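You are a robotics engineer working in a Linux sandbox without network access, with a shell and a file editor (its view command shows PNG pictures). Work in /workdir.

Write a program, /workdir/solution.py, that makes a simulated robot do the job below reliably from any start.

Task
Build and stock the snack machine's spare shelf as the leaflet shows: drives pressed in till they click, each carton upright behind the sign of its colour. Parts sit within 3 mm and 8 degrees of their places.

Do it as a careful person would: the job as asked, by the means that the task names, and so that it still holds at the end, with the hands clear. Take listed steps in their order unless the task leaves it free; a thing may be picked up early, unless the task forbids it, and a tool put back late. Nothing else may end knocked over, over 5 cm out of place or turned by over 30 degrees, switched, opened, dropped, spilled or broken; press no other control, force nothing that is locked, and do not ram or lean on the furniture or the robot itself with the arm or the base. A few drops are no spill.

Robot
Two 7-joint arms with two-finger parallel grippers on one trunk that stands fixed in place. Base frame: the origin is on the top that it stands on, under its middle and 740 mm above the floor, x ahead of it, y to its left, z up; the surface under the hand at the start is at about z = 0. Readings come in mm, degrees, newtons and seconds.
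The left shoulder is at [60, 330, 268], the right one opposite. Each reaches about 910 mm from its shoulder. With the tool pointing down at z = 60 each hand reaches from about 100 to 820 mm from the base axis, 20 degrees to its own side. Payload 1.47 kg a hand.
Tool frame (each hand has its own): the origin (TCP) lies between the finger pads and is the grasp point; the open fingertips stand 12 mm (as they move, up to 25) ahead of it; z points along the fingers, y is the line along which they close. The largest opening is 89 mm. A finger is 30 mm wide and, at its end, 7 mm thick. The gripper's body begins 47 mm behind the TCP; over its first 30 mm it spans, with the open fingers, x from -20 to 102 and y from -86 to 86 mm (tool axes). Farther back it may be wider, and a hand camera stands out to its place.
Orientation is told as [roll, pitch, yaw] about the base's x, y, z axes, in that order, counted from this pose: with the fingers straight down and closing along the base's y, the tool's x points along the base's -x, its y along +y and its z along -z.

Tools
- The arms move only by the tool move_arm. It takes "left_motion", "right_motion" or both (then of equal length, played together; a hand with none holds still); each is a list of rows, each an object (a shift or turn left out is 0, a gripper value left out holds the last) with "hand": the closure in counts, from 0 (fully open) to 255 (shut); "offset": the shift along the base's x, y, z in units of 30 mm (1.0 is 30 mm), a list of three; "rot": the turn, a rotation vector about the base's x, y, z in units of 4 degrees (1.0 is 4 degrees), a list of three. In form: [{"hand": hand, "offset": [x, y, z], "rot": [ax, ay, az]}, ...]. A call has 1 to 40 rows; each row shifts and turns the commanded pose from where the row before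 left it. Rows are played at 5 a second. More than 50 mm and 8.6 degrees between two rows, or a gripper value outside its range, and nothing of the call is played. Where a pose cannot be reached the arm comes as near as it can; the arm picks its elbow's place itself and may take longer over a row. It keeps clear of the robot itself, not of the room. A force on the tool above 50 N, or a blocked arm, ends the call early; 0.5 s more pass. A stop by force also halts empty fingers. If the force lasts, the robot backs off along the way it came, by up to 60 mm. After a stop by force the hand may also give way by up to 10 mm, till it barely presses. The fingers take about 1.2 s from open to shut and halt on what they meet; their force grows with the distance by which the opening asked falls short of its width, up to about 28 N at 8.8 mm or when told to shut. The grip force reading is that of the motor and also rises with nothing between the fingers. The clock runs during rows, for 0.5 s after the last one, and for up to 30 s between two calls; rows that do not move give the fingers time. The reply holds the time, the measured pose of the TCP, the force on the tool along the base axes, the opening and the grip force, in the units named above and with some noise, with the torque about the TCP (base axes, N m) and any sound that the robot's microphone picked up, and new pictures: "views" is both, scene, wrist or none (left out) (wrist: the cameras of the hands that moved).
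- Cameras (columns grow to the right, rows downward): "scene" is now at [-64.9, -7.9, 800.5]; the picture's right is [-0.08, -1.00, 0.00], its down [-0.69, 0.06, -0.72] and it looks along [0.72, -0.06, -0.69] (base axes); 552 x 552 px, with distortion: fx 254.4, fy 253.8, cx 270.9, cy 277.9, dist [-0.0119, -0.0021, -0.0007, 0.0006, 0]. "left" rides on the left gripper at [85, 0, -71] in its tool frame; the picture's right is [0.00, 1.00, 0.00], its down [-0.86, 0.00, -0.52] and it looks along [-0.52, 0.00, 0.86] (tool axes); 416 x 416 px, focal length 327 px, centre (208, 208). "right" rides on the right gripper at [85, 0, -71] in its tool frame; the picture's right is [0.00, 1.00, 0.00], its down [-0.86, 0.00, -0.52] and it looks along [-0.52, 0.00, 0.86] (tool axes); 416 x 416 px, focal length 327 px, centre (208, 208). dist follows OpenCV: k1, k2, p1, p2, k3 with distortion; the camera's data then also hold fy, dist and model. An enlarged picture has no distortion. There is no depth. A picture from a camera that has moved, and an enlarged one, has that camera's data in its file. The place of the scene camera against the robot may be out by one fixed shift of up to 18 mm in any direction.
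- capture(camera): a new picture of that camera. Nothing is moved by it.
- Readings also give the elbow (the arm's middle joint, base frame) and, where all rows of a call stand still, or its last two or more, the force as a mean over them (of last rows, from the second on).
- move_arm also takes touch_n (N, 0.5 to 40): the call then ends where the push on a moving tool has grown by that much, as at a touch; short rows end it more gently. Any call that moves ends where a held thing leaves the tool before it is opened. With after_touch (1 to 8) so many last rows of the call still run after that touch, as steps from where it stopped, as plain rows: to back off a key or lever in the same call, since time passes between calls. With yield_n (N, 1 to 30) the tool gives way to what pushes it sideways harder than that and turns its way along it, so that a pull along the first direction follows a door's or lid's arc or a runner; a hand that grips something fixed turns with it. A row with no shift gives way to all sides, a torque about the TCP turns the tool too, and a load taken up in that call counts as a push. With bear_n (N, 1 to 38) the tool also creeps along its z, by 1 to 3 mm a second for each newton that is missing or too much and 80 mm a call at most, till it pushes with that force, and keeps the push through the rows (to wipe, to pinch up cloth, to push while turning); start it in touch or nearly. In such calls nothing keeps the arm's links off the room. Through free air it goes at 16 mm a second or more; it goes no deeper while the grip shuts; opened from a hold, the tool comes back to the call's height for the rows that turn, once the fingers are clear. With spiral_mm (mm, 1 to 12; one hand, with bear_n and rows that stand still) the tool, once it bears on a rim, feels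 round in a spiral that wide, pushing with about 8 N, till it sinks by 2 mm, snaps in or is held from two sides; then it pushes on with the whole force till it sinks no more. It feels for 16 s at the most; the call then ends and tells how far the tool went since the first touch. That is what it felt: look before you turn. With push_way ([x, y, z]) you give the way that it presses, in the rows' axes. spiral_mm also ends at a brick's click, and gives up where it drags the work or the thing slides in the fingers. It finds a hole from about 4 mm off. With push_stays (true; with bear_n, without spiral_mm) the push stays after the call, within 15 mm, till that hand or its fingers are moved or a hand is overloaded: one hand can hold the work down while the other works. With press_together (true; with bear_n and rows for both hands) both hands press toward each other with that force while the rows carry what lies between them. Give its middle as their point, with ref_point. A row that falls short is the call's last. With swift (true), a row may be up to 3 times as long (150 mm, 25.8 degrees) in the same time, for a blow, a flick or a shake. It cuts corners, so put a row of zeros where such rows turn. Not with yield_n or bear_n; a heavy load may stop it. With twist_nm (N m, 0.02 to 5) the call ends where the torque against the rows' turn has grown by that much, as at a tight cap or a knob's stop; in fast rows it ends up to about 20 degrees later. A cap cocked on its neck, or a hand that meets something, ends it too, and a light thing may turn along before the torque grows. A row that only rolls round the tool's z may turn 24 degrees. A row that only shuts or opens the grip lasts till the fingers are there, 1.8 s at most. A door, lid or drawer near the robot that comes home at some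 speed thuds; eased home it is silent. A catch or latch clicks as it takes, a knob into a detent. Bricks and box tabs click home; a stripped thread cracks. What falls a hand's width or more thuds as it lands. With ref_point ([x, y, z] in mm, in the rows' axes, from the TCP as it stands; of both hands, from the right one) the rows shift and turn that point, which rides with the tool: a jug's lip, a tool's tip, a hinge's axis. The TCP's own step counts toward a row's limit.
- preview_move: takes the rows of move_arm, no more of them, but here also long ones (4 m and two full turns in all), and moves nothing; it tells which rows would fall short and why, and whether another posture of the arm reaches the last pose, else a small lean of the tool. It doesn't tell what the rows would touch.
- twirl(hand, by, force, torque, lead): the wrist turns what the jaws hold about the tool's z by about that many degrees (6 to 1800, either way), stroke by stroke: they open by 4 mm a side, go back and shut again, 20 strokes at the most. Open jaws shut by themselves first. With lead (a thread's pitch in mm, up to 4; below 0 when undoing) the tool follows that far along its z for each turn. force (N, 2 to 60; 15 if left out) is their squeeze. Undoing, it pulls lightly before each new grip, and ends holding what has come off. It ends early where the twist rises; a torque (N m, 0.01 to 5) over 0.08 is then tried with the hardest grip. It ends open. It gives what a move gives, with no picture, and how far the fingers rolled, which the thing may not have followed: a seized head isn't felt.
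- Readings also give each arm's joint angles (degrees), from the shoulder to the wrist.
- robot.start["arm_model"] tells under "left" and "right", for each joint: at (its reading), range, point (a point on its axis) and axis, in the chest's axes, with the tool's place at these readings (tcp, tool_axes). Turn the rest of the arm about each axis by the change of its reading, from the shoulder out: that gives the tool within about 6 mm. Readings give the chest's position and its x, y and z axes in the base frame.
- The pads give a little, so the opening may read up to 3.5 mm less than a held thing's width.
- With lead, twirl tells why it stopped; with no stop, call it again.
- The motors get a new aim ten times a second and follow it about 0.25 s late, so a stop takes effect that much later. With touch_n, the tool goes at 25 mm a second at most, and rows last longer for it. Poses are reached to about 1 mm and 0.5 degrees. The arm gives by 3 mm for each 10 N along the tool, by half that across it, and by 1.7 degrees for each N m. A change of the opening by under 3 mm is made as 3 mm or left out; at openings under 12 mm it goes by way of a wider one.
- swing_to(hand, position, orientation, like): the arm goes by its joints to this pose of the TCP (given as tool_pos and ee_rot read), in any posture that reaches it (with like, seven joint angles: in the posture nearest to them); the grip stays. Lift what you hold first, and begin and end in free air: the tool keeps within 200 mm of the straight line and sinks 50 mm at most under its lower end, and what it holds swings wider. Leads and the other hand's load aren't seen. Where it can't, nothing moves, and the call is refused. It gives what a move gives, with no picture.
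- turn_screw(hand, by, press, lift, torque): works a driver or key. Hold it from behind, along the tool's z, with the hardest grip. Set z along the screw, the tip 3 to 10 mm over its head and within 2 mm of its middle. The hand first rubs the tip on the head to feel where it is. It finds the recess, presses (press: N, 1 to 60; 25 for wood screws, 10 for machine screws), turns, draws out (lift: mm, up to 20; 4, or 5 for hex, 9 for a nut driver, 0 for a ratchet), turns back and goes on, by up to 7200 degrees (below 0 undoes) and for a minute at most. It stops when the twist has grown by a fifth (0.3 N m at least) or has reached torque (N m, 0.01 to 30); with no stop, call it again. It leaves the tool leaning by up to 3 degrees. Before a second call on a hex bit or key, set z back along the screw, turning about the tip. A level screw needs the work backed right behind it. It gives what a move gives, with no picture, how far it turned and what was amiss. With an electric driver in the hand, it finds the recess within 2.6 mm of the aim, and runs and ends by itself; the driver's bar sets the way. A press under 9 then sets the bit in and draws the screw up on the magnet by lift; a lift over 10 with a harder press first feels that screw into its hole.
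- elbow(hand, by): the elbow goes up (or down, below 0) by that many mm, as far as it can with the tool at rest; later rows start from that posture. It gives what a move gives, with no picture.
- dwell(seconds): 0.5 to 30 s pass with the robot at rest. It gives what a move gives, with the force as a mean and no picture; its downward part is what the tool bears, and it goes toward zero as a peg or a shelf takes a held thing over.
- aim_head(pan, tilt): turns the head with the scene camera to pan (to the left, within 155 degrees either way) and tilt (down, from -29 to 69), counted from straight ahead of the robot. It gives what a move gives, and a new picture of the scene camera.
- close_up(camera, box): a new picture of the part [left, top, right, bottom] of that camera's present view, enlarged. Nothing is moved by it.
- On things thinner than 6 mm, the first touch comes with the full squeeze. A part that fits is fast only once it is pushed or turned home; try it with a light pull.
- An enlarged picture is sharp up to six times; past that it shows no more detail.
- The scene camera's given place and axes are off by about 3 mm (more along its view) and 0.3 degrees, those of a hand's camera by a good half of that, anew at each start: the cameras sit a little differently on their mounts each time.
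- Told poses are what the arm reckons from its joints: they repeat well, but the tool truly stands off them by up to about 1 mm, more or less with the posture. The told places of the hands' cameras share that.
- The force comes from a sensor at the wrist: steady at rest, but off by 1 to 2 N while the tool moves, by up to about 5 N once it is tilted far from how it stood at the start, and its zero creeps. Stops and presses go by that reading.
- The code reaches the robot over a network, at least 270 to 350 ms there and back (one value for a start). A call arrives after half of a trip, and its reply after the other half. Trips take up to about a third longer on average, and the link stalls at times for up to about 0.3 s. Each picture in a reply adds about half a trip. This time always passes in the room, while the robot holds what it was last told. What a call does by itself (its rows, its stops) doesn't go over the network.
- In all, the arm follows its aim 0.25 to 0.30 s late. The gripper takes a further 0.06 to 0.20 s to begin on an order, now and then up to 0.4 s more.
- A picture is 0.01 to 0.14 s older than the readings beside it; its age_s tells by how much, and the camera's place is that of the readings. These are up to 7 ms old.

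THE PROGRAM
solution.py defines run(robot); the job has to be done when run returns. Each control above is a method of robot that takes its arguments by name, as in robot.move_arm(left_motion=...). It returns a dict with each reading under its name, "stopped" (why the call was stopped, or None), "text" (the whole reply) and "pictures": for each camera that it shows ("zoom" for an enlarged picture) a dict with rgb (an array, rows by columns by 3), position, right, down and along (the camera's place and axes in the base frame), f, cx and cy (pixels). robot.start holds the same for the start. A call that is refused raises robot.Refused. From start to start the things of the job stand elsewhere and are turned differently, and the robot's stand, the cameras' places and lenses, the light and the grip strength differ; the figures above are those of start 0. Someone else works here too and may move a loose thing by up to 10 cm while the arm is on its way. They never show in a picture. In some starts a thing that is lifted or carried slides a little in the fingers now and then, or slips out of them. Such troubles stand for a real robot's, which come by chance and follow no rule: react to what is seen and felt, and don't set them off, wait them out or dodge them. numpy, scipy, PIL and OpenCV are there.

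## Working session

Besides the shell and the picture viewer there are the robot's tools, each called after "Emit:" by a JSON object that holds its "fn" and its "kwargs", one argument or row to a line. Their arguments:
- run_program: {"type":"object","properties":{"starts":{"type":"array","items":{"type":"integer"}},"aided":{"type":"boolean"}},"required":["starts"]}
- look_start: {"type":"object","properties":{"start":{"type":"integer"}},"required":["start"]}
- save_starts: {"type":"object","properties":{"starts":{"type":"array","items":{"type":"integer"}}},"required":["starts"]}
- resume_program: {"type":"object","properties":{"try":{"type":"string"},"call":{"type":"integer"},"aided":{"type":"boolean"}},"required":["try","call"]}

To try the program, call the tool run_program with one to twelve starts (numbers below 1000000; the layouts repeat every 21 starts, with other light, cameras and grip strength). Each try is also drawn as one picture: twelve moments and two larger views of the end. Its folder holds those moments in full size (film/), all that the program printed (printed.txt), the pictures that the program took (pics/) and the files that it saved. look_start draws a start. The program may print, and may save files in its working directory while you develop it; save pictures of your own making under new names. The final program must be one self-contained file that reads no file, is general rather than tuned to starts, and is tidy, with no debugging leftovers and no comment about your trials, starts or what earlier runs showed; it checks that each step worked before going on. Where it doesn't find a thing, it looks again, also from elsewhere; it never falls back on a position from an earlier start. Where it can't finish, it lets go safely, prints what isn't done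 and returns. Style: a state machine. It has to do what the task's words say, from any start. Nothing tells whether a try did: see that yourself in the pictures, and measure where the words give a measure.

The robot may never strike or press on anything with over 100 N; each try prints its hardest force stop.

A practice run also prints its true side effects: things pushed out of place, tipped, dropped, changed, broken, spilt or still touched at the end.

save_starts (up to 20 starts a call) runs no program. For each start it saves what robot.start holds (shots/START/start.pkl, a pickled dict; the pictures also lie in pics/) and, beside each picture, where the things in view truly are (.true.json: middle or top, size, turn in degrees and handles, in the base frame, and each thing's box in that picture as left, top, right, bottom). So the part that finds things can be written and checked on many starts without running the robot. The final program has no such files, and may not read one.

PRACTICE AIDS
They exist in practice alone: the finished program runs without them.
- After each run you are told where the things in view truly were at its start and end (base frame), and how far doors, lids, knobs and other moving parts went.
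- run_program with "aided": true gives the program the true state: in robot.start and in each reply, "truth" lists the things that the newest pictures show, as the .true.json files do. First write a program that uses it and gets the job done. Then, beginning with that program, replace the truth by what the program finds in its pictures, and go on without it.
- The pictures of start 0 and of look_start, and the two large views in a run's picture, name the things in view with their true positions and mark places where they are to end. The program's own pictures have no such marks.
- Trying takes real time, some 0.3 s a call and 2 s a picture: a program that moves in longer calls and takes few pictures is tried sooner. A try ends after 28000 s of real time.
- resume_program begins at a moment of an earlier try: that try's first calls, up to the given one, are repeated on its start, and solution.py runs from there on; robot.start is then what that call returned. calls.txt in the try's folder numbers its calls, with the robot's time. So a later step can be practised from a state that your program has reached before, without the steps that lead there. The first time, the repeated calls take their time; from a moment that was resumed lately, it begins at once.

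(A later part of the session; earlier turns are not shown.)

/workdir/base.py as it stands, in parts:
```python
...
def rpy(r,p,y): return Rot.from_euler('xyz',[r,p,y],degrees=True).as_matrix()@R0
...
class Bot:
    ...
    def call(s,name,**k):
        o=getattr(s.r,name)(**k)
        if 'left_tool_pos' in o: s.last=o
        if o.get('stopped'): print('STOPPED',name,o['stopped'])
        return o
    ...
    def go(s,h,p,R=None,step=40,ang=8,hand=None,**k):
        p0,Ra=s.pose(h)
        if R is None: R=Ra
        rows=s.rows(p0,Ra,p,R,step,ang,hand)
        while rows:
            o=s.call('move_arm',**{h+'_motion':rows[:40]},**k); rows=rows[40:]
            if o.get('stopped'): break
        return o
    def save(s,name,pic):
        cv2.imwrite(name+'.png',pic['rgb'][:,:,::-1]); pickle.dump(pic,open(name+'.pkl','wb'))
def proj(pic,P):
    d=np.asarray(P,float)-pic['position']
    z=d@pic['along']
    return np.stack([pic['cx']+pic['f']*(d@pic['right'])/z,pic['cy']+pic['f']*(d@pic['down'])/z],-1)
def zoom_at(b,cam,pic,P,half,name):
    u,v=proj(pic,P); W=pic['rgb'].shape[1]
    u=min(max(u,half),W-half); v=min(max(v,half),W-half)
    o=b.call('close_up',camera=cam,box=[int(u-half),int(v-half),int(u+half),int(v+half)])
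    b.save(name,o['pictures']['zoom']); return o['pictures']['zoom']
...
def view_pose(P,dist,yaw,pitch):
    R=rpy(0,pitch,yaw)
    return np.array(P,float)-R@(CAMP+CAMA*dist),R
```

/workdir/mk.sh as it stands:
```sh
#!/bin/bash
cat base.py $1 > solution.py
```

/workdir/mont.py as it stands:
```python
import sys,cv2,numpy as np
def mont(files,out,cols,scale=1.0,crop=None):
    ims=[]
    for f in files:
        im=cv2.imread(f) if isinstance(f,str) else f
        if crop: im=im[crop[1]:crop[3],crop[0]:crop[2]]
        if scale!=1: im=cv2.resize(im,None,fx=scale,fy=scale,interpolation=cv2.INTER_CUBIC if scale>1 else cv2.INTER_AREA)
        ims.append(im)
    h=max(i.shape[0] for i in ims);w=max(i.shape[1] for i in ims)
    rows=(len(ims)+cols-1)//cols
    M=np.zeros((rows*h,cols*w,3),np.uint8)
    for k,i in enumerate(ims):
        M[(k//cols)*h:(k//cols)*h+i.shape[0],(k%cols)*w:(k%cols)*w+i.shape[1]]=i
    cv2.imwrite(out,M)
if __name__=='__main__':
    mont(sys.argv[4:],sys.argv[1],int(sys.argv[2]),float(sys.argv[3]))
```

View /workdir/v/a.png

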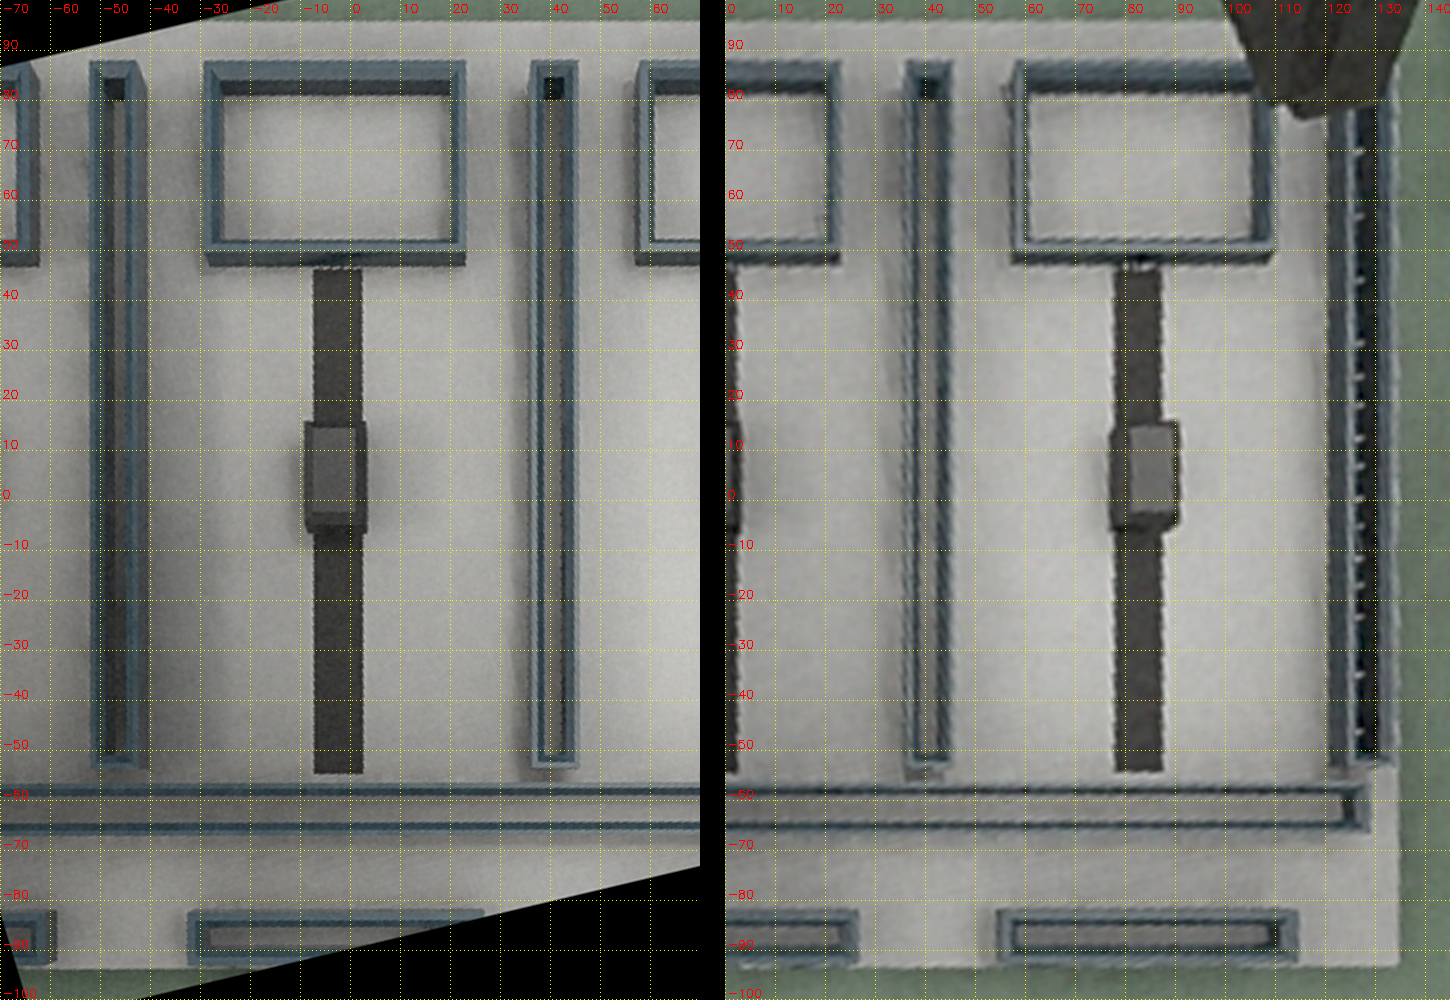

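```bash
mkdir -p /workdir/src; cd /workdir; cat > src/a_geom.py <<'E'
import itertools
import math

import cv2
import numpy as np
from scipy.spatial import ConvexHull
from scipy.spatial.transform import Rotation

# ---------------------------------------------------------------- poses (4 x 4, mm)

X, Y, Z = np.eye(3)
DOWN = np.diag([-1.0, 1.0, -1.0])


def turn(axis, degrees):
    """Rotation matrix about a unit axis."""
    return cv2.Rodrigues(np.asarray(axis, float) * math.radians(degrees))[0]


def frame(place=(0, 0, 0), axes=None):
    pose = np.eye(4)
    pose[:3, 3] = place
    if axes is not None:
        pose[:3, :3] = axes
    return pose


def flat(x, y, z, yaw):
    return frame((x, y, z), turn(Z, yaw))


def inverse(pose):
    return frame(-pose[:3, :3].T @ pose[:3, 3], pose[:3, :3].T)


def apply(pose, points):
    return np.asarray(points, float) @ pose[:3, :3].T + pose[:3, 3]


def shifted(pose, by):
    return frame(pose[:3, 3] + by, pose[:3, :3])


def nudged(pose, step):
    """The pose after a small step (shift, rotation vector in radians) along its own axes."""
    return pose @ frame(step[:3], cv2.Rodrigues(np.asarray(step[3:6], float))[0])


def rotvec(axes):
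    return Rotation.from_matrix(axes).as_rotvec()


def angle_of(axes):
    return math.degrees(math.acos(min(1.0, max(-1.0, (np.trace(axes[:3, :3]) - 1) / 2))))


def angle_between(a, b):
    return math.degrees(math.acos(min(1.0, max(-1.0, float(np.dot(a, b))))))


def yaw_of(pose):
    return math.degrees(math.atan2(pose[1, 0], pose[0, 0]))


def wrap(degrees):
    return (degrees + 180) % 360 - 180


def unit(vector):
    return vector / max(np.linalg.norm(vector), 1e-9)


def aligning(a, b):
    """Smallest rotation that takes the unit vector a to b."""
    axis = np.cross(a, b)
    if np.linalg.norm(axis) < 1e-9:
        return np.eye(3) if np.dot(a, b) > 0 else turn(unit(np.cross(a, X if abs(a[0]) < 0.9 else Y)), 180)
    return turn(unit(axis), angle_between(a, b))


def tool_axes(yaw, pitch=0.0, roll=0.0):
    return Rotation.from_euler("xyz", [roll, pitch, yaw], degrees=True).as_matrix() @ DOWN


# ---------------------------------------------------------------- solids

def box(x, y, z, bevel=0.0):
    """Corners of a box given by three ranges, its edges bevelled if asked."""
    corners = np.array(list(itertools.product(x, y, z)), float)
    if not bevel:
        return corners
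    inward = np.sign(corners.mean(0) - corners) * bevel
    return np.vstack([corners + inward * (1 - axis) for axis in np.eye(3)])


def block(centre, size, bevel=0.0):
    return box(*[(c - s / 2, c + s / 2) for c, s in zip(centre, size)], bevel=bevel)


def socket(x, y, inner, wall, floor, height, lead_in):
    """The four walls of a rectangular socket whose inner rim is chamfered."""
    profile = [(wall, floor), (wall, floor + height), (lead_in, floor + height),
               (0, floor + height - lead_in), (0, floor)]
    corners = [(1, 1), (-1, 1), (-1, -1), (1, -1), (1, 1)]
    return [np.array([(x + sx * (inner[0] / 2 + out), y + sy * (inner[1] / 2 + out), z)
                      for sx, sy in pair for out, z in profile])
            for pair in zip(corners, corners[1:])]


class Shape:
    """A solid made of convex pieces, each given as (material, corner points)."""

    def __init__(self, pieces):
        self.materials = [material for material, _ in pieces]
        self.corners = [np.asarray(points, float) for _, points in pieces]
        self.vertices = np.vstack(self.corners)
        self.low, self.high = self.vertices.min(0), self.vertices.max(0)
        self.centre = (self.low + self.high) / 2
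        self.radius = np.linalg.norm(self.vertices - self.centre, axis=1).max()
        self.planes, edges, sides, owners, first = [], [], [], [], 0
        for index, points in enumerate(self.corners):
            planes = []
            for plane in ConvexHull(points).equations:
                if not any(np.abs(plane - other).max() < 1e-5 for other in planes):
                    planes.append(plane)
            planes = np.array(planes)
            on = np.abs(points @ planes[:, :3].T + planes[:, 3]) < 1e-4
            for i, j in itertools.combinations(range(len(points)), 2):
                shared = np.flatnonzero(on[i] & on[j])
                if len(shared) == 2:
                    edges.append((first + i, first + j))
                    sides.append(planes[shared])
                    owners.append(index)
            self.planes.append(planes)
            first += len(points)
        self.edges, self.edge_planes, self.edge_piece = np.array(edges), np.array(sides), np.array(owners)
        self.piece_low = np.array([points.min(0) for points in self.corners])
        self.piece_high = np.array([points.max(0) for points in self.corners])
        self._skin = None

    def cast(self, origin, rays):
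        """Distance along each unit ray to the solid, and the piece that it meets."""
        reach, met = np.full(len(rays), np.inf), np.full(len(rays), -1)
        with np.errstate(divide="ignore", invalid="ignore"):
            slow = 1 / rays.T
            for index, planes in enumerate(self.planes):
                a = (self.piece_low[index] - origin)[:, None] * slow
                b = (self.piece_high[index] - origin)[:, None] * slow
                near = np.flatnonzero(np.minimum(a, b).max(0) <= np.maximum(a, b).min(0))
                if not len(near):
                    continue
                rate = planes[:, :3] @ rays[near].T
                at = -(planes[:, :3] @ origin + planes[:, 3])[:, None] / rate
                enter = np.where(rate < 0, at, -np.inf).max(0)
                leave = np.where(rate >= 0, at, np.inf).min(0)
                hit = (enter < leave) & (enter > 0) & (enter < reach[near])
                reach[near[hit]], met[near[hit]] = enter[hit], index
        return reach, met

    def gap(self, points, within=30.0):
        """Least distance of points from the solid (negative inside), capped at `within`."""
        least = within
        points = points[np.all((points > self.low - within) & (points < self.high + within), axis=1)]
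        if not len(points):
            return least
        low, high = points.min(0), points.max(0)
        for index in np.flatnonzero(np.all((self.piece_low - within < high) & (self.piece_high + within > low), axis=1)):
            planes = self.planes[index]
            least = min(least, (planes[:, :3] @ points.T + planes[:, 3:]).max(0).min())
        return least

    @property
    def skin(self):
        """Points along all edges, a few mm apart."""
        if self._skin is None:
            ends = self.vertices[self.edges]
            lines = [np.linspace(a, b, int(np.linalg.norm(b - a) / 5) + 2) for a, b in ends]
            points = np.vstack(lines)
            self._skin = points[np.unique(np.round(points / 1.5), axis=0, return_index=True)[1]]
        return self._skin


class Body:
    """A shape at a pose."""

    def __init__(self, shape, pose, name=""):
        self.shape, self.pose, self.name = shape, pose, name

    @property
    def centre(self):
        return apply(self.pose, self.shape.centre)

    @property
    def vertices(self):
        return apply(self.pose, self.shape.vertices)


def cast(bodies, origin, rays):
    """First hit of each ray: distance, index of the body (-1 for none) and its material."""
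    reach, met = np.full(len(rays), np.inf), np.full(len(rays), -1)
    material = np.full(len(rays), -1)
    for index, body in enumerate(bodies):
        to = body.centre - origin
        near = np.flatnonzero(to @ to - (rays @ to) ** 2 < body.shape.radius ** 2)
        if not len(near):
            continue
        t, piece = body.shape.cast(apply(inverse(body.pose), origin), rays[near] @ body.pose[:3, :3])
        hit = t < reach[near]
        reach[near[hit]], met[near[hit]] = t[hit], index
        material[near[hit]] = np.array([MATERIAL[name] for name in body.shape.materials])[piece[hit]]
    return reach, met, material

E
cat > src/b_view.py <<'E'

# ---------------------------------------------------------------- pictures

COLOURS = {"table": (88, 125, 90), "wood": (205, 172, 120), "plate": (170, 170, 170), "rim": (45, 62, 72),
           "black": (45, 45, 45), "gear": (205, 200, 180), "orange": (190, 98, 32), "red": (175, 42, 42),
           "green": (70, 140, 48), "blue": (42, 72, 135), "white": (215, 208, 198), "steel": (170, 165, 155),
           "paper": (175, 173, 163), "finger": (35, 34, 32), "unknown": (128, 128, 128)}
MATERIAL = {name: index for index, name in enumerate(COLOURS)}


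def tones(rgb):
    """Two hue coordinates that ignore shading, and a weakly weighted brightness."""
    logs = np.log(np.asarray(rgb, np.float32) + 12)
    return np.stack([logs[..., 0] - logs[..., 1], logs[..., 2] - logs[..., 1], 0.45 * logs.mean(-1)], -1)


TONES = tones(list(COLOURS.values()))


class View:
    """A picture with its camera; `mount` corrects the told camera pose in the camera's own axes."""

    def __init__(self, picture, mount=None, extra=()):
        axes = np.column_stack([picture["right"], picture["down"], picture["along"]])
        u, _, vt = np.linalg.svd(axes)
        self.told = frame(picture["position"], u @ vt)
        self.pose = self.told if mount is None else self.told @ mount
        self.f, self.middle = picture["f"], np.array([picture["cx"], picture["cy"]]) - 0.5
        self.rgb = cv2.GaussianBlur(np.asarray(picture["rgb"], np.float32), (0, 0), 0.7)
        self.size = np.array(self.rgb.shape[1::-1])
        self.extra = list(extra)

    @property
    def origin(self):
        return self.pose[:3, 3]

    def local(self, points):
        return (np.asarray(points, float) - self.origin) @ self.pose[:3, :3]

    def project(self, points):
        local = self.local(points)
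        return self.middle + self.f * local[..., :2] / np.maximum(local[..., 2:], 1.0)

    def rays(self, pixels):
        pixels = np.asarray(pixels, float)
        local = np.concatenate([(pixels - self.middle) / self.f, np.ones(pixels.shape[:-1] + (1,))], -1)
        return local / np.linalg.norm(local, axis=-1, keepdims=True) @ self.pose[:3, :3].T

    def on_level(self, pixels, z):
        rays = self.rays(pixels)
        return self.origin + rays * ((z - self.origin[2]) / np.minimum(rays[..., 2:], -1e-3))

    def inside(self, pixels, margin=0):
        return np.all((pixels >= margin) & (pixels <= self.size - 1 - margin), axis=-1)

    def sample(self, pixels):
        pixels = np.asarray(pixels, np.float32)
        grid = pixels.reshape(len(pixels), -1, 2)
        parts = [cv2.remap(self.rgb, part[..., 0], part[..., 1], cv2.INTER_LINEAR, borderMode=cv2.BORDER_REPLICATE)
                 for part in np.array_split(grid, len(grid) // 30000 + 1)]
        return np.concatenate(parts).reshape(pixels.shape[:-1] + (3,))


class Outline:
    """The points of a body's outline that a view should show, and where the picture has them."""

    def __init__(self, view, body, others, spacing=4.0):
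        self.view, shape = view, body.shape
        eye = apply(inverse(body.pose), view.origin)
        facing = shape.edge_planes[..., :3] @ eye + shape.edge_planes[..., 3] > 0
        edges = np.flatnonzero(facing[:, 0] != facing[:, 1])
        ends = apply(body.pose, shape.vertices[shape.edges[edges]])
        ahead = view.local(ends)[..., 2].min(1) > 10
        edges, pixels = edges[ahead], view.project(ends[ahead])
        along = pixels[:, 1] - pixels[:, 0]
        length = np.maximum(np.linalg.norm(along, axis=1), 1e-6)
        counts = np.minimum((length / spacing + 0.5).astype(int), 250)
        row = np.repeat(np.arange(len(edges)), counts)
        share = (np.arange(len(row)) - np.repeat(np.cumsum(counts) - counts, counts) + 0.5) / counts[row]
        edge = edges[row]
        a, b = shape.vertices[shape.edges[edge]].transpose(1, 0, 2)
        points = a + (b - a) * share[:, None]
        world = apply(body.pose, points)
        at = view.project(world)
        normal = (along / length[:, None])[row] @ np.array([[0, 1.0], [-1.0, 0]])
        outward = shape.edge_planes[edge][..., :3].sum(1) @ body.pose[:3, :3].T
        normal *= np.where(np.sum((view.project(world + 0.2 * outward) - at) * normal, 1) < 0, -1, 1)[:, None]
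        keep = np.flatnonzero(view.inside(at, 4))
        bodies = [body] + [other for other in others if other is not body] + view.extra
        probes = np.concatenate([at[keep] + normal[keep] * out for out in (-0.3, 1.0, 2.5)])
        reach, met, material = (v.reshape(3, -1) for v in cast(bodies, view.origin, view.rays(probes)))
        depth = np.linalg.norm(world[keep] - view.origin, axis=1)
        own = np.array([MATERIAL[name] for name in shape.materials])[shape.edge_piece[edge[keep]]]
        seen = (met[0] == 0) & (material[0] == own) & (reach[0] > depth - 12)
        seen &= (material[1] != own) & (material[1] == material[2])
        seen &= np.all((met[1:] == 0) | (reach[1:] > depth - 5), axis=0)
        seen &= ~((material[1] == MATERIAL["finger"]) & (own == MATERIAL["black"]))
        keep = keep[seen]
        self.points, self.pixels, self.normals = points[keep], at[keep], normal[keep]
        self.edge, self.share = edge[keep], share[keep]
        self.inner, self.outer = own[seen], material[1][seen]
        self.found, self.strength = self.pixels, np.zeros(len(keep))

    def search(self, span):
        """Along each normal, find the step in colour that the two materials should make."""
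        if not len(self.points):
            return self
        steps = np.arange(-span - 1.5, span + 1.6, 0.5)
        rgb = self.view.sample(self.pixels[:, None] + self.normals[:, None] * steps[:, None])
        tone = tones(rgb)
        change = tone[:, 4:] - tone[:, :-4]
        expected = TONES[self.outer] - TONES[self.inner]
        size = np.linalg.norm(expected, axis=1)
        score = np.einsum("ijk,ik->ij", change, expected / np.maximum(size, 1e-6)[:, None])
        vague = [MATERIAL["steel"], MATERIAL["unknown"], -1]
        free = np.isin(self.inner, vague) | np.isin(self.outer, vague)
        score[free] = np.linalg.norm(change[free], axis=-1)
        score /= np.where(free, 0.3, np.maximum(size, 0.15))[:, None]
        offsets = steps[2:-2]
        peak = np.zeros(score.shape, bool)
        peak[:, 1:-1] = (score[:, 1:-1] >= score[:, :-2]) & (score[:, 1:-1] > score[:, 2:])
        best = np.argmax(np.where(peak, score * (1 - 0.4 * (offsets / span) ** 2), -1), axis=1)
        rows = np.arange(len(best))
        self.strength = np.where(peak[rows, best], score[rows, best], 0)
        contrast = np.linalg.norm(rgb[:, 4:] - rgb[:, :-4], axis=-1)
        window = np.abs(offsets - offsets[best][:, None]) <= 1.6
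        mass = (contrast * window) ** 4 + 1e-9 * window
        self.found = self.pixels + self.normals * ((mass @ offsets) / mass.sum(1))[:, None]
        return self

    def misses(self, pose):
        """Signed distance (px) of each outline point, at this pose of the body, from its edge."""
        return np.sum((self.view.project(apply(pose, self.points)) - self.found) * self.normals, axis=1)

    def slopes(self, pose):
        """Change of the misses with a shift of the point, in the camera's axes."""
        local = self.view.local(apply(pose, self.points))
        scale = self.view.f / local[:, 2:]
        return local, scale * np.column_stack([self.normals, -np.sum(self.normals * local[:, :2], 1) / local[:, 2]])

    def body_slopes(self, pose):
        slope = self.slopes(pose)[1] @ self.view.pose[:3, :3].T @ pose[:3, :3]
        return np.hstack([slope, np.cross(self.points, slope)])

    def camera_slopes(self, pose):
        local, slope = self.slopes(pose)
        return -np.hstack([slope, np.cross(local, slope)])

    def weights(self, misses, scale):
        return np.clip((self.strength - 0.1) / 0.2, 0, 1) / (1 + (misses / scale) ** 2) ** 2

    def agreement(self, pose, within=1.5):
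        return (self.strength > 0.15) & (np.abs(self.misses(pose)) < within)

E
cat > lib.py <<'E'
import glob,os
exec('\n'.join(open(f).read() for f in sorted(glob.glob(os.path.dirname(os.path.abspath(__file__))+'/src/*.py'))))
import pickle,json
from mont import mont
def draw(view,outlines,scale=2,gamma=1):
    im=cv2.resize(np.clip(255*(view.rgb/255)**gamma,0,255).astype(np.uint8)[:,:,::-1],None,fx=scale,fy=scale,interpolation=cv2.INTER_CUBIC)
    for o in outlines:
        ok=(o.strength>0.15)&(np.linalg.norm(o.found-o.pixels,axis=1)<1.5)
        for p,k in zip(o.pixels,ok):
            q=((p+0.5)*scale-0.5)*16
            cv2.circle(im,(int(q[0]),int(q[1])),16,(0,255,255) if k else (255,0,255),-1,cv2.LINE_AA,4)
    return im
E
cat > metro.py <<'E'
from lib import *
from scipy.optimize import least_squares
TABLE=Body(Shape([('table',box((-100,720),(-700,640),(-20,0)))]),np.eye(4))
def metro(pieces_fn,par,free,pose,pics,mount=np.zeros(6),fit_mount=True,others=(TABLE,),spans=(10,6,4,3,2.5,2.5),dof=(0,1,5),pervw=0.3):
    par=dict(par); pose=pose.copy(); mount=mount.copy()
    keys=sorted(set(tuple(np.round(p['position'])) for p in pics)); ki=[keys.index(tuple(np.round(p['position']))) for p in pics]
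    off=np.zeros((len(keys),3))
    for span in spans:
        sh=Shape(pieces_fn(par)); body=Body(sh,pose)
        views=[View(p,nudged(np.eye(4),mount)) for p in pics]
        for v,k in zip(views,ki): v.pose=shifted(v.pose,off[k])
        outs=[Outline(v,body,others).search(span*(1 if v.f<400 else 2)) for v in views]
        def res(x):
            q=dict(par); q.update(zip(free,x[:len(free)])); n=len(free)
            V=np.vstack([c for _,c in pieces_fn(q)])
            st=np.zeros(6); st[list(dof)]=x[n:n+len(dof)]; n+=len(dof)
            T=nudged(pose,st*[1,1,1,.01,.01,.01]); m=x[n:n+6]*[1,1,1,.01,.01,.01] if fit_mount else mount
            of=x[n+6:].reshape(-1,3)
            r=[]
            for o,k in zip(outs,ki):
                o.view.pose=shifted(nudged(o.view.told,m),of[k])
                e=V[sh.edges[o.edge]]; o.points=e[:,0]+(e[:,1]-e[:,0])*o.share[:,None]
                r.append(o.misses(T)*np.clip((o.strength-.1)/.2,0,1))
            r.append(of.ravel()/pervw*3)
            r.append((x[:len(free)]-x0[:len(free)])*0.3)
            res.out=(q,T,m,of)
            return np.concatenate(r)
        x0=np.concatenate([[par[k] for k in free],np.zeros(len(dof)),mount*[1,1,1,100,100,100],off.ravel()])
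        s=least_squares(res,x0,loss='cauchy',f_scale=span/5,max_nfev=15); r=res(s.x)
        par,pose,mount,off=res.out
        print(span,len(r),np.median(np.abs(r)).round(3))
    print({k:round(float(par[k]),2) for k in free}); print('pose',pose[:3,3].round(2),round(yaw_of(pose),2),'mount',mount[:3].round(2),np.degrees(mount[3:]).round(2)); print(off.round(2).tolist())
    body=Body(Shape(pieces_fn(par)),pose)
    return par,pose,mount,[draw(v,[Outline(v,body,others).search(3)],1.5,0.7) for v in views]
L=lambda n,r='005':pickle.load(open(glob.glob(f'runs/{r}_start*/{n}.pkl')[0],'rb'))
E
cat > m1.py <<'E'
from metro import *
def deck(p):
    t=p['t']; P=[('plate',box((-p['L']/2,p['L']/2),(-95,95),(0,t)))]
    for k in (-1,0,1):
        x=k*p['pitch']
        P+=[('rim',w) for w in socket(x,p['dy'],(p['dw'],p['dd']),p['dwall'],t,p['dh'],p['ch'])]
        P+=[('rim',w) for w in socket(x,p['sy'],(p['sw'],p['sd']),p['wall'],t,p['sh'],p['ch'])]
        c=p['pc']; P.append(('black',np.vstack([block((x,p['py'],t+(p['ph']-c)/2),(p['pw'],p['pd'],p['ph']-c)),block((x,p['py'],t+p['ph']),(p['pw']-2*c,p['pd']-2*c,0))[::2]])))
        P.append(('black',box((x-p['rw']/2,x+p['rw']/2),(p['r0'],p['r1']),(t,t+0.2))))
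    for k in (-1.5,-.5,.5,1.5):
        P+=[('rim',w) for w in socket(k*p['pitch'],p['vy'],(p['vw'],p['vd']),p['wall'],t,p['vh'],p['ch'])]
    P+=[('rim',w) for w in socket(0,p['gy'],(p['gw'],p['gd']),p['wall'],t,p['gh'],p['ch'])]
    return P
par=dict(t=5,L=275,pitch=85,dy=65,dw=45,dd=31,dwall=3,dh=8,ch=1.8,sy=-87,sw=51,sd=4,wall=3,sh=10,py=3.5,pw=12,pd=22,ph=10,pc=1.8,rw=10,r0=-56,r1=45,vy=13.5,vw=4,vd=131,vh=14,gy=-62,gw=251,gd=5,gh=12)
pics=[L(f'd{k}{z}') for k in range(6) for z in ('','_z0','_z1','_z2')]
print(pics[1]['f'],pics[1]['cx'],pics[1]['cy'])
par,pose,mount,_=metro(deck,par,[],flat(459,-68,0,-103),[p for p in pics if p['f']<400],spans=(6,4,3))
par,pose,mount,ims=metro(deck,par,[k for k in par if k not in('ch',)],pose,pics,mount,spans=(4,3,2.5,2,2))
mont([ims[i] for i in (0,1,2,3,13,15)],'v/a.png',3)
np.save('mount0.npy',mount)
E
time python3 m1.py
```

```text
1235.6 215.6 211.8
6 7151 0.494
4 7149 0.394
3 7155 0.365
{}
pose [458.72 -66.98   0.  ] -102.74 mount [-1.61 -0.45 -0.82] [ 0.23  0.04 -0.13]
[[-0.48, -0.22, -0.03], [-0.0, 0.0, 0.02], [0.0, -0.01, -0.18], [0.78, 0.02, -0.64], [-0.01, 0.02, 0.01], [0.55, -0.38, 0.02]]
4 23366 0.186
3 24212 0.163
2.5 24426 0.145
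2 24415 0.128
2 24412 0.128
{'t': 4.39, 'L': 275.51, 'pitch': 85.34, 'dy': 64.32, 'dw': 45.33, 'dd': 31.26, 'dwall': 3.04, 'dh': 8.08, 'sy': -88.3, 'sw': 52.56, 'sd': 5.1, 'wall': 2.54, 'sh': 10.13, 'py': 2.08, 'pw': 12.04, 'pd': 20.06, 'ph': 10.87, 'pc': 0.93, 'rw': 9.97, 'r0': -56.12, 'r1': 45.06, 'vy': 13.12, 'vw': 4.15, 'vd': 131.66, 'vh': 11.04, 'gy': -63.2, 'gw': 251.58, 'gd': 5.14, 'gh': 9.05}
pose [459.54 -67.29   0.  ] -102.85 mount [-1.17 -2.11 -1.2 ] [ 0.   -0.04 -0.04]
[[-0.36, -0.27, -0.23], [0.01, -0.01, 0.23], [-0.01, 0.0, -0.01], [-0.09, -0.01, 0.01], [0.93, 0.0, -0.26], [0.07, 0.05, -0.16], [0.39, -0.41, 0.02]]
real	0m43.149s
user	0m55.303s
sys	0m0.939s
```

View /workdir/v/a.png

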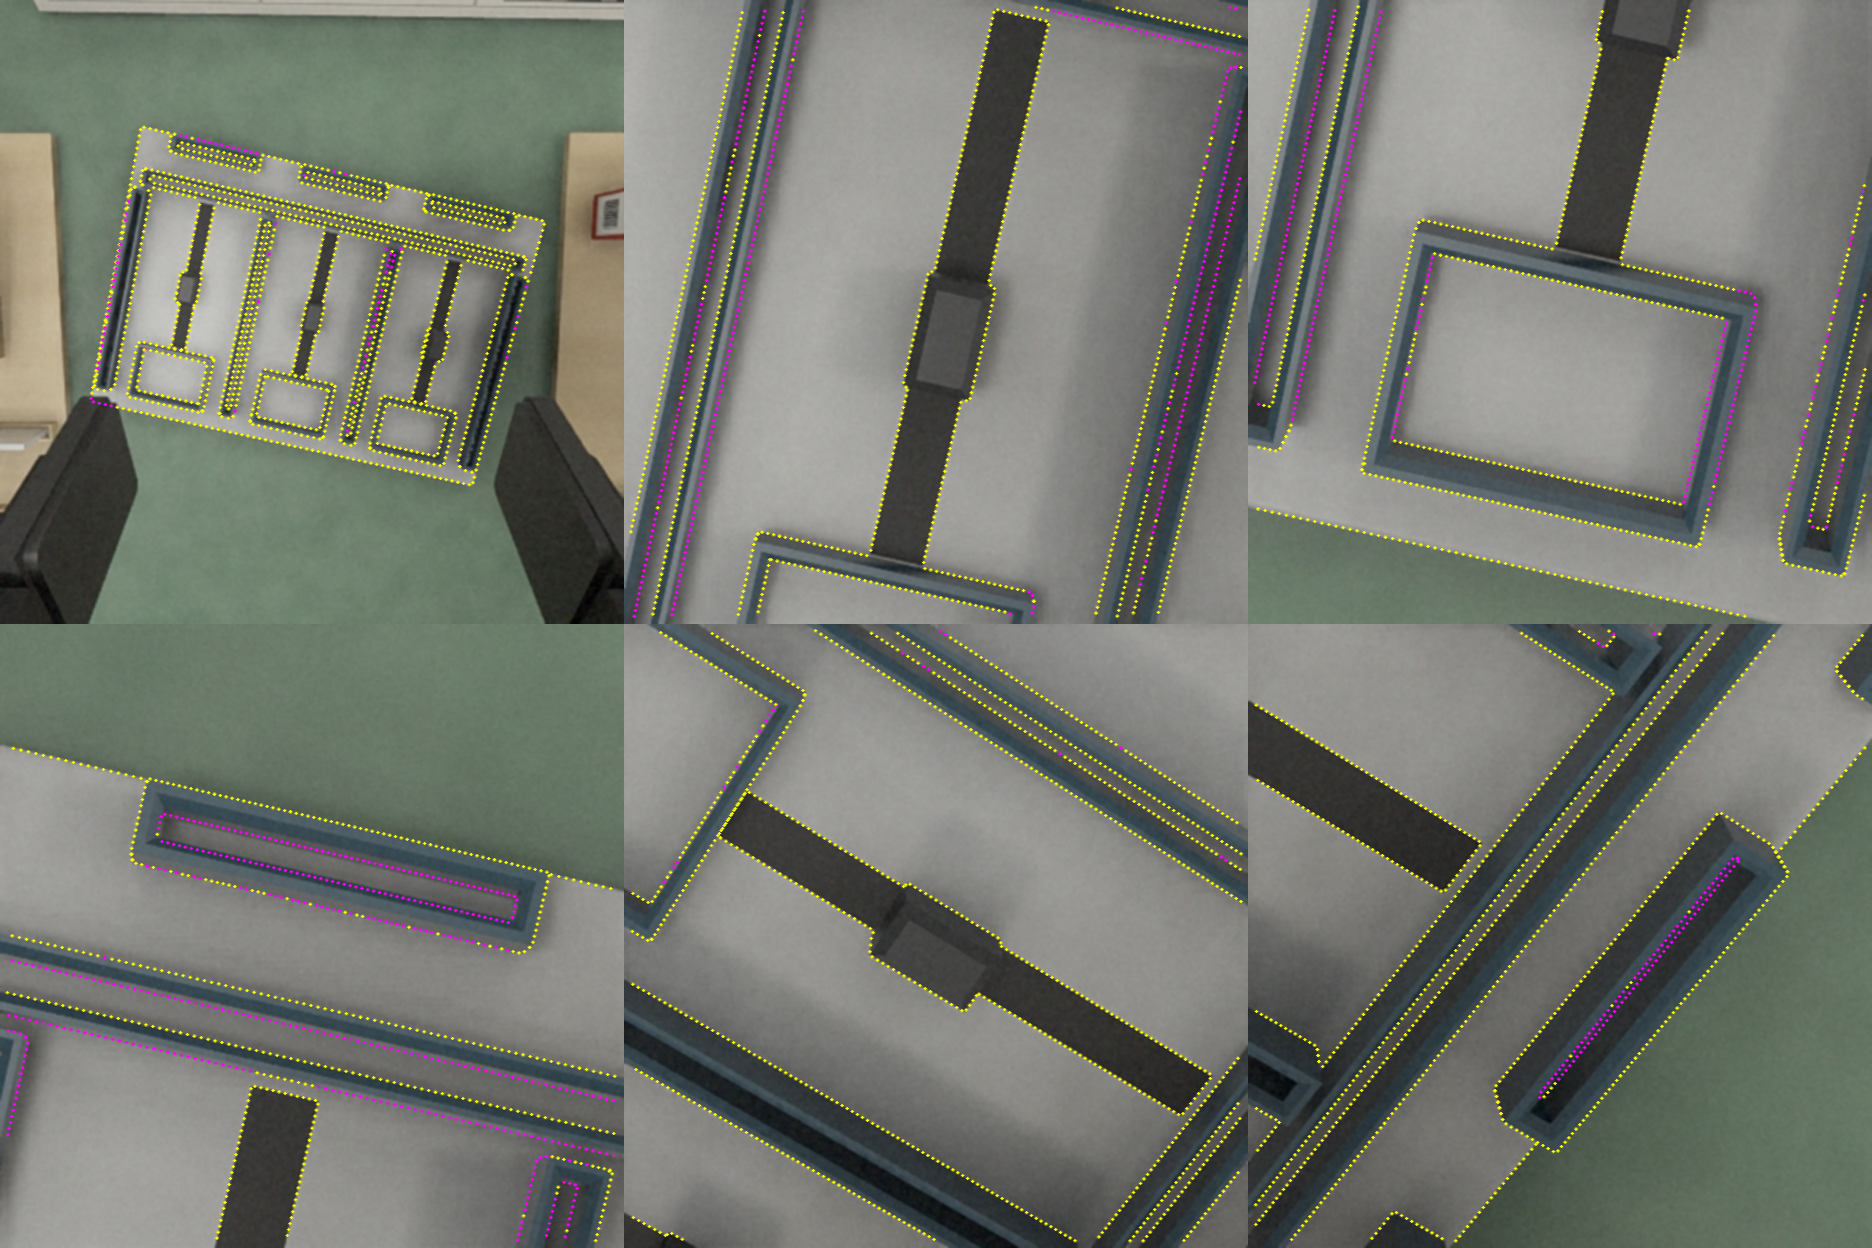

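```bash
cd /workdir; sed -i 's/keys=sorted(set(tuple(np.round(p\[.position.\])) for p in pics)); ki=.*/keys=[]; ki=[]\n    for p in pics:\n        m=[i for i,k in enumerate(keys) if np.linalg.norm(k-p["position"])<5]\n        if not m: keys.append(p["position"])\n        ki.append(m[0] if m else len(keys)-1)/' metro.py
sed -i 's/^par=dict.*/par=dict(t=8,L=275,pitch=85,dy=64,dw=45.2,dd=31.2,dwall=3,dh=8,ch=1.6,sy=-88,sw=51.5,sd=4.2,wall=3,sh=10,py=2,pw=12,pd=20,ph=11,pc=1.5,rw=10,r0=-56,r1=45,vy=13,vw=4.2,vd=131.2,vh=11,gy=-63,gw=251.2,gd=5.2,gh=9)/; s/not in(.ch.,)/not in ()/; s/spans=(4,3,2.5,2,2)/spans=(4,3,3,2.5,2,2)/' m1.py; time python3 m1.py
```

```text
1235.6 215.6 211.8
6 7861 0.449
4 7731 0.392
3 7729 0.375
{}
pose [459.51 -67.06   0.  ] -102.95 mount [-0.81 -0.14 -3.68] [ 0.09 -0.08  0.06]
[[-0.09, 0.08, -0.02], [-0.02, -0.08, -0.02], [0.0, 0.02, 0.01], [0.17, 0.09, 0.22], [0.01, -0.04, 0.33], [0.01, -0.15, 0.51]]
4 24250 0.186
3 24356 0.157
3 24415 0.155
2.5 24411 0.136
2 24404 0.12
2 24399 0.12
{'t': 4.34, 'L': 275.51, 'pitch': 85.34, 'dy': 64.31, 'dw': 45.4, 'dd': 31.35, 'dwall': 3.01, 'dh': 8.01, 'ch': 1.51, 'sy': -88.29, 'sw': 52.61, 'sd': 5.14, 'wall': 2.52, 'sh': 10.16, 'py': 2.07, 'pw': 12.04, 'pd': 20.06, 'ph': 11.24, 'pc': 1.26, 'rw': 9.97, 'r0': -56.12, 'r1': 45.05, 'vy': 13.12, 'vw': 4.21, 'vd': 131.71, 'vh': 11.03, 'gy': -63.2, 'gw': 251.66, 'gd': 5.22, 'gh': 9.0}
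pose [459.52 -67.32   0.  ] -102.86 mount [-1.17 -2.04 -1.15] [ 0.02 -0.04 -0.03]
[[0.92, 0.01, -0.26], [-0.4, -0.27, -0.2], [-0.13, -0.01, -0.0], [0.01, 0.02, -0.15], [0.37, -0.46, 0.02], [0.0, -0.0, 0.24]]
real	0m53.633s
user	1m9.684s
sys	0m0.825s
```

```bash
cd /workdir; python3 - <<'E'
import re
s=open('m1.py').read()
s=s[:s.index('par=dict')]
s+='''par=dict(t=4,L=275,pitch=85.3,dy=64.3,dw=45.3,dd=31.3,dwall=3,dh=8,ch=1.5,sy=-88.2,sw=52.5,sd=5,wall=2.5,sh=10,py=2,pw=12,pd=20,ph=11,pc=1.5,rw=10,r0=-56,r1=45,vy=13.1,vw=4.2,vd=131.6,vh=11,gy=-63.2,gw=251.6,gd=5.2,gh=9)
if __name__=='__main__':
  pics=[L(f'd{k}{z}') for k in range(6) for z in ('','_z0','_z1','_z2')]
  mount=np.load('mount0.npy')
  for sel in ([p for p in pics if p['f']<400],[p for p in pics if p['f']>400]):
    metro(deck,par,['t','L','pitch','dy','sy','vy','gy','vd','gw','vh','gh','dh','sh'],flat(459.5,-67.3,0,-102.86),sel,mount,spans=(3,2,2),pervw=0.5)
  for k in (0,1,3):
    a,b=pics[4*k],pics[4*k+1]; s=b['f']/a['f']; print(s,(a['cx']-b['cx']/s),(a['cy']-b['cy']/s),416/s)
    # compare zoom with base
    M=np.array([[s,0,b['cx']-0.5-(a['cx']-0.5)*s],[0,s,b['cy']-0.5-(a['cy']-0.5)*s]])
    w=cv2.warpAffine(cv2.cvtColor(a['rgb'],cv2.COLOR_RGB2GRAY).astype(np.float32),M,(416,416),flags=cv2.INTER_CUBIC)
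    z=cv2.GaussianBlur(cv2.cvtColor(b['rgb'],cv2.COLOR_RGB2GRAY).astype(np.float32),(0,0),3)
    W=np.eye(2,3,dtype=np.float32); print(cv2.findTransformECC(z,w,W,cv2.MOTION_TRANSLATION)[1][:,2]/s)
'''
open('m1.py','w').write(s)
E
python3 m1.py
```

```text
3 7778 0.194
2 7917 0.18
2 7965 0.179
{'t': 2.66, 'L': 275.75, 'pitch': 85.44, 'dy': 64.37, 'sy': -88.45, 'vy': 13.22, 'gy': -63.41, 'vd': 131.68, 'gw': 252.3, 'vh': 9.35, 'gh': 7.81, 'dh': 7.22, 'sh': 8.32}
pose [459.55 -66.98   0.  ] -102.75 mount [-1.2  -2.94 -0.01] [ 0.04 -0.01 -0.14]
[[1.77, 0.14, -0.21], [-0.29, -0.12, -0.21], [0.22, 0.6, 0.04], [-0.02, 0.8, -0.01], [0.33, -0.01, -0.01], [-0.01, -0.0, 0.12]]
3 16616 0.13
2 16498 0.11
2 16514 0.11
{'t': 3.82, 'L': 275.0, 'pitch': 85.24, 'dy': 64.23, 'sy': -88.19, 'vy': 13.1, 'gy': -63.13, 'vd': 131.6, 'gw': 251.61, 'vh': 11.07, 'gh': 9.03, 'dh': 8.06, 'sh': 10.39}
pose [460.01 -64.85   0.  ] -102.85 mount [  0.96 -20.44  27.06] [-0.01 -0.04 -0.04]
[[16.55, 0.3, 28.9], [1.39, 0.02, 32.47], [5.65, 7.45, 32.03], [-0.01, 9.78, 31.84], [0.03, 4.29, 32.7], [-0.05, -0.1, 32.92]]
3.7820630547903273 150.99407575267077 151.99881838782778 109.99287795403043
[0.00717653 0.14644358]
3.7820630547903273 150.99407575267077 151.99881838782778 109.99287795403043
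[-0.1909727   0.25410643]
3.7820630547903273 153.0035610229848 151.99881838782778 109.99287795403043
[0.00976838 0.01601137]
```

```bash
cd /workdir; python3 - <<'E'
s=open('metro.py').read()
s=s.replace("r.append(o.misses(T)*np.clip((o.strength-.1)/.2,0,1))","m_=o.misses(T); c=span/5; r.append(np.sign(m_)*c*np.sqrt(np.log1p((m_/c)**2))*np.clip((o.strength-.1)/.2,0,1)*(wb if o.view.f<400 else 1))")
s=s.replace("loss='cauchy',f_scale=span/5,","").replace("pervw=0.3)","pervw=0.3,wb=0.5)")
open('metro.py','w').write(s)
E
cat > m2.py <<'E'
from m1 import *
pics=[L(f'd{k}{z}') for k in range(6) for z in ('','_z0','_z1','_z2')]
mount=np.array([-1.17,-.1,-4.3,0,0,0])
metro(deck,par,['t','L','pitch','dy','sy','vy','gy','vd','gw','vh','gh','dh','sh','py','sw','sd'],flat(459.5,-67.3,4,-102.86),pics,mount,spans=(3,2,2),pervw=1,dof=(0,1,2,5))
E
python3 m2.py
```

```text
3 24345 0.119
2 24416 0.099
2 24380 0.098
{'t': 3.88, 'L': 275.23, 'pitch': 85.25, 'dy': 64.26, 'sy': -88.18, 'vy': 13.12, 'gy': -63.12, 'vd': 131.6, 'gw': 251.42, 'vh': 11.07, 'gh': 9.0, 'dh': 8.06, 'sh': 10.11, 'py': 2.12, 'sw': 52.59, 'sd': 5.19}
pose [459.47 -67.09   3.33] -102.85 mount [-1.05 -0.87 -3.4 ] [ 0.01 -0.05 -0.04]
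[[-0.01, 0.12, -0.03], [-0.11, -0.15, -0.16], [-0.14, 0.0, 0.06], [0.14, 0.13, -0.16], [0.01, -0.05, -0.02], [0.11, -0.06, 0.31]]
```

```bash
cd /workdir; cat > e1.py <<'E'
def run(robot):
    b=Bot(robot)
    def look(h,P,dist,yaw,pitch,name,zooms=(),swing=False):
        p,R=view_pose(P,dist,yaw,pitch)
        if swing: o=b.call('swing_to',hand=h,position=list(map(float,p)),orientation=[0,pitch,yaw])
        else: o=b.go(h,p,R)
        print(name,np.round(p),o[h+'_tool_pos'],o[h+'_ee_rot'],o[h+'_joint angles'],o[h+'_elbow'])
        pic=b.call('capture',camera=h)['pictures'][h]; pic['tool']=b.pose(h); b.save(name,pic)
        for i,(Q,half) in enumerate(zooms): zoom_at(b,h,pic,Q,half,f'{name}_z{i}')
    b.go('left',[450,300,330],rpy(0,0,0))
    T=[480,-375,20]
    for k,(yaw,pitch) in enumerate([(0,20),(-45,0),(-90,0),(-135,10),(-180,0)]):
        look('right',T,330,yaw,pitch,f't{k}',[([420,-345,32],75),([600,-375,22],40),([540,-270,25],40)])
    b.go('right',view_pose(T,330,-90,0)[0],rpy(0,0,-90))
    look('right',[480,-30,200],280,-90,31,'g')
    o=b.call('swing_to',hand='left',position=[480,-40,200],orientation=[-90,0,0]); print(o['left_joint angles'],o['left_elbow'])
    for side in (0,1):
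        for c in (0,85,170,255):
            o=b.call('move_arm',left_motion=[{'hand':c}]*3); print(c,o['left_gripper_width'],o['left_grasp_force'],o['time'])
            pic=b.call('capture',camera='right')['pictures']['right']; pic['other']=b.pose('left'); b.save(f'g{side}_{c}',pic)
            if side==1:
                z=zoom_at(b,'right',pic,[480,-20,200],80,f'gz{side}_{c}')
        if side==0:
            p,R=b.pose('left'); o=b.go('left',p,Rot.from_euler('y',-90,degrees=True).as_matrix()@R); print(o['left_joint angles'],o['left_ee_rot'],b.pose('left')[1].round(2))
    b.go('right',[450,-350,330],rpy(0,0,-45))
    o=b.call('swing_to',hand='left',position=[400,-60,200],orientation=[0,0,0]); print(o['left_joint angles'],o['left_elbow'])
    for c in (0,40,80,120,160,200,220,235,245,255):
        o=b.call('move_arm',left_motion=[{'hand':c}]*3,views='wrist'); print(c,o['left_gripper_width'],o['left_grasp_force'],o['time'])
        b.save(f'own_{c}',o['pictures']['left'])
    for c,(x,y) in ((255,(640,-60)),(255,(545,300)),(128,(640,-60)),(0,(640,-60))):
        b.go('left',[x,y,200],hand=c)
        b.go('left',[x,y,50])
        o=b.go('left',[x,y,0],step=2,touch_n=3); print(c,o['left_tool_pos'],o['left_force'],o['left_gripper_width'],o['time'])
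        o=b.call('dwell',seconds=0.5); print(o['left_tool_pos'],o['left_force'])
        b.go('left',[x,y,200])
E
./mk.sh e1.py
```

```text
(no output)
```

Emit:
{"fn": "run_program", "kwargs": {
  "starts": [0]
}}

```text
start 0: the program ran to its end; ended at 137 s after 83 calls; force stops 0; side effects: none; picture: runs/006_start0/film.png
truly, at the start (base frame, mm): snack shelf deck middle [459.0, -68.0, 10.0], turned -103.0 degrees; lane divider middle [420.0, -465.0, 32.0], turned 90.0 degrees; lane divider middle [420.0, -405.0, 32.0], turned 90.0 degrees; lane divider middle [420.0, -345.0, 32.0], turned 90.0 degrees; lane divider middle [420.0, -285.0, 32.0], turned 90.0 degrees; front guard middle [540.0, -375.0, 25.0], turned 90.0 degrees; blue lane sign middle [600.0, -290.0, 22.0], turned 90.0 degrees; red lane sign middle [600.0, -460.0, 22.0], turned 90.0 degrees; green lane sign middle [600.0, -375.0, 22.0], turned 90.0 degrees; orange snack pusher middle [658.0, 204.0, 36.0], turned 26.0 degrees; blue snack carton middle [395.0, 320.0, 56.0], turned 90.0 degrees; orange snack pusher middle [467.0, 249.0, 39.0], turned 143.0 degrees; red snack carton middle [395.0, 150.0, 56.0], turned 90.0 degrees; orange snack pusher middle [466.0, 368.0, 39.0], turned -83.0 degrees; green snack carton middle [395.0, 235.0, 56.0], turned 90.0 degrees; lane drive middle [609.0, 138.0, 23.0], turned -154.0 degrees
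truly, at the end (base frame, mm): snack shelf deck middle [459.0, -68.0, 10.0], turned -103.0 degrees; lane divider middle [420.0, -465.0, 32.0], turned 90.0 degrees; lane divider middle [420.0, -405.0, 32.0], turned 90.0 degrees; lane divider middle [420.0, -345.0, 32.0], turned 90.0 degrees; lane divider middle [420.0, -285.0, 32.0], turned 90.0 degrees; front guard middle [540.0, -375.0, 25.0], turned 90.0 degrees; blue lane sign middle [600.0, -290.0, 22.0], turned 90.0 degrees; red lane sign middle [600.0, -460.0, 22.0], turned 90.0 degrees; green lane sign middle [600.0, -375.0, 22.0], turned 90.0 degrees; orange snack pusher middle [658.0, 204.0, 36.0], turned 26.0 degrees; blue snack carton middle [395.0, 320.0, 56.0], turned 90.0 degrees; orange snack pusher middle [467.0, 249.0, 39.0], turned 143.0 degrees; red snack carton middle [395.0, 150.0, 56.0], turned 90.0 degrees; green snack carton middle [395.0, 235.0, 56.0], turned 90.0 degrees; lane drive middle [609.0, 138.0, 23.0], turned -154.0 degrees; lane drive middle [590.0, 235.0, 28.0], turned 90.0 degrees
t0 [ 472. -375.  248.] [472.0, -375.0, 247.6] [0.3, 20.2, 0.1] [102.8, -31.5, -92.2, 103.8, -25.9, 96.3, -162.2] [144.9, -469.1, 517.1]
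t1 [ 420. -315.  232.] [419.5, -314.0, 231.6] [-0.3, -0.4, -45.1] [60.3, -34.5, -49.0, 136.2, -27.5, 70.4, -108.1] [25.9, -469.0, 529.2]
t2 [ 480. -289.  232.] [481.3, -289.6, 231.6] [0.1, -0.1, -90.4] [59.3, -14.2, -50.1, 125.7, -12.2, 64.0, -74.2] [75.0, -384.2, 560.0]
t3 [ 514. -341.  243.] [512.7, -341.6, 243.3] [-0.2, 10.2, -134.6] [51.1, -14.4, -52.4, 125.6, -4.6, 56.4, -44.2] [66.0, -389.1, 560.0]
t4 [ 566. -375.  232.] [566.3, -375.2, 230.8] [0.1, 0.2, -180.0] [48.2, 12.5, -57.5, 107.8, 11.4, 65.6, -13.5] [154.2, -292.1, 547.9]
g [480. -66. 375.] [480.0, -64.3, 376.5] [-0.4, 30.9, -90.3] [71.7, -10.6, -46.9, 107.7, 22.0, 67.8, -71.7] [91.1, -360.1, 563.0]
[-5.3, 24.2, 25.1, 126.6, 100.7, 72.5, 118.2] [224.9, 323.1, 516.1]
0 88.8 0.1 36.6
85 58.8 0.1 39.2
170 30.0 0.1 41.7
255 0.0 22.7 44.2
[-2.9, 23.9, 22.4, 126.5, 101.1, 73.6, 28.2] [126.7, -90.0, 143.4] [[ 0.  1.  0.]
 [-0.  0. -1.]
 [-1.  0.  0.]]
0 88.8 0.2 50.8
85 58.8 0.0 53.8
170 30.0 0.0 56.9
255 0.0 22.5 59.9
[17.9, 12.5, 33.5, 108.5, -7.9, 61.4, -125.4] [152.0, 270.1, 544.9]
0 88.8 0.0 70.2
40 74.8 0.1 72.3
80 60.8 0.1 74.1
120 46.8 0.0 76.3
160 32.8 0.0 78.2
200 18.8 0.1 80.3
220 11.6 0.0 82.1
235 7.1 0.0 84.0
245 2.8 0.1 86.2
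255 0.0 22.6 87.8
STOPPED move_arm stopped in row 17 (left hand): the force on the tool changed by as much as was asked; the commanded pose now lies on the row's line, as far along as the tool got
255 [640.8, -59.8, 24.4] [0.0, 0.1, 0.4] 0.0 96.1
[640.8, -60.0, 24.4] [0.0, -0.3, 0.2]
STOPPED move_arm stopped in row 11 (left hand): the force on the tool changed by as much as was asked; the commanded pose now lies on the row's line, as far along as the tool got
255 [544.7, 300.7, 32.3] [-0.2, 0.0, 0.5] 0.0 109.4
[544.7, 300.7, 32.3] [0.2, -0.2, 0.4]
STOPPED move_arm stopped in row 15 (left hand): the force on the tool changed by as much as was asked; the commanded pose now lies on the row's line, as far along as the tool got
128 [640.4, -60.7, 23.7] [0.1, 0.1, 0.8] 44.4 121.5
[640.3, -60.8, 23.7] [-0.1, 0.2, 0.6]
STOPPED move_arm stopped in row 21 (left hand): the force on the tool changed by as much as was asked; the commanded pose now lies on the row's line, as far along as the tool got
0 [640.4, -60.2, 12.1] [0.1, -0.1, 0.6] 88.8 133.2
[640.4, -60.3, 12.1] [-0.2, -0.1, 0.6]
```

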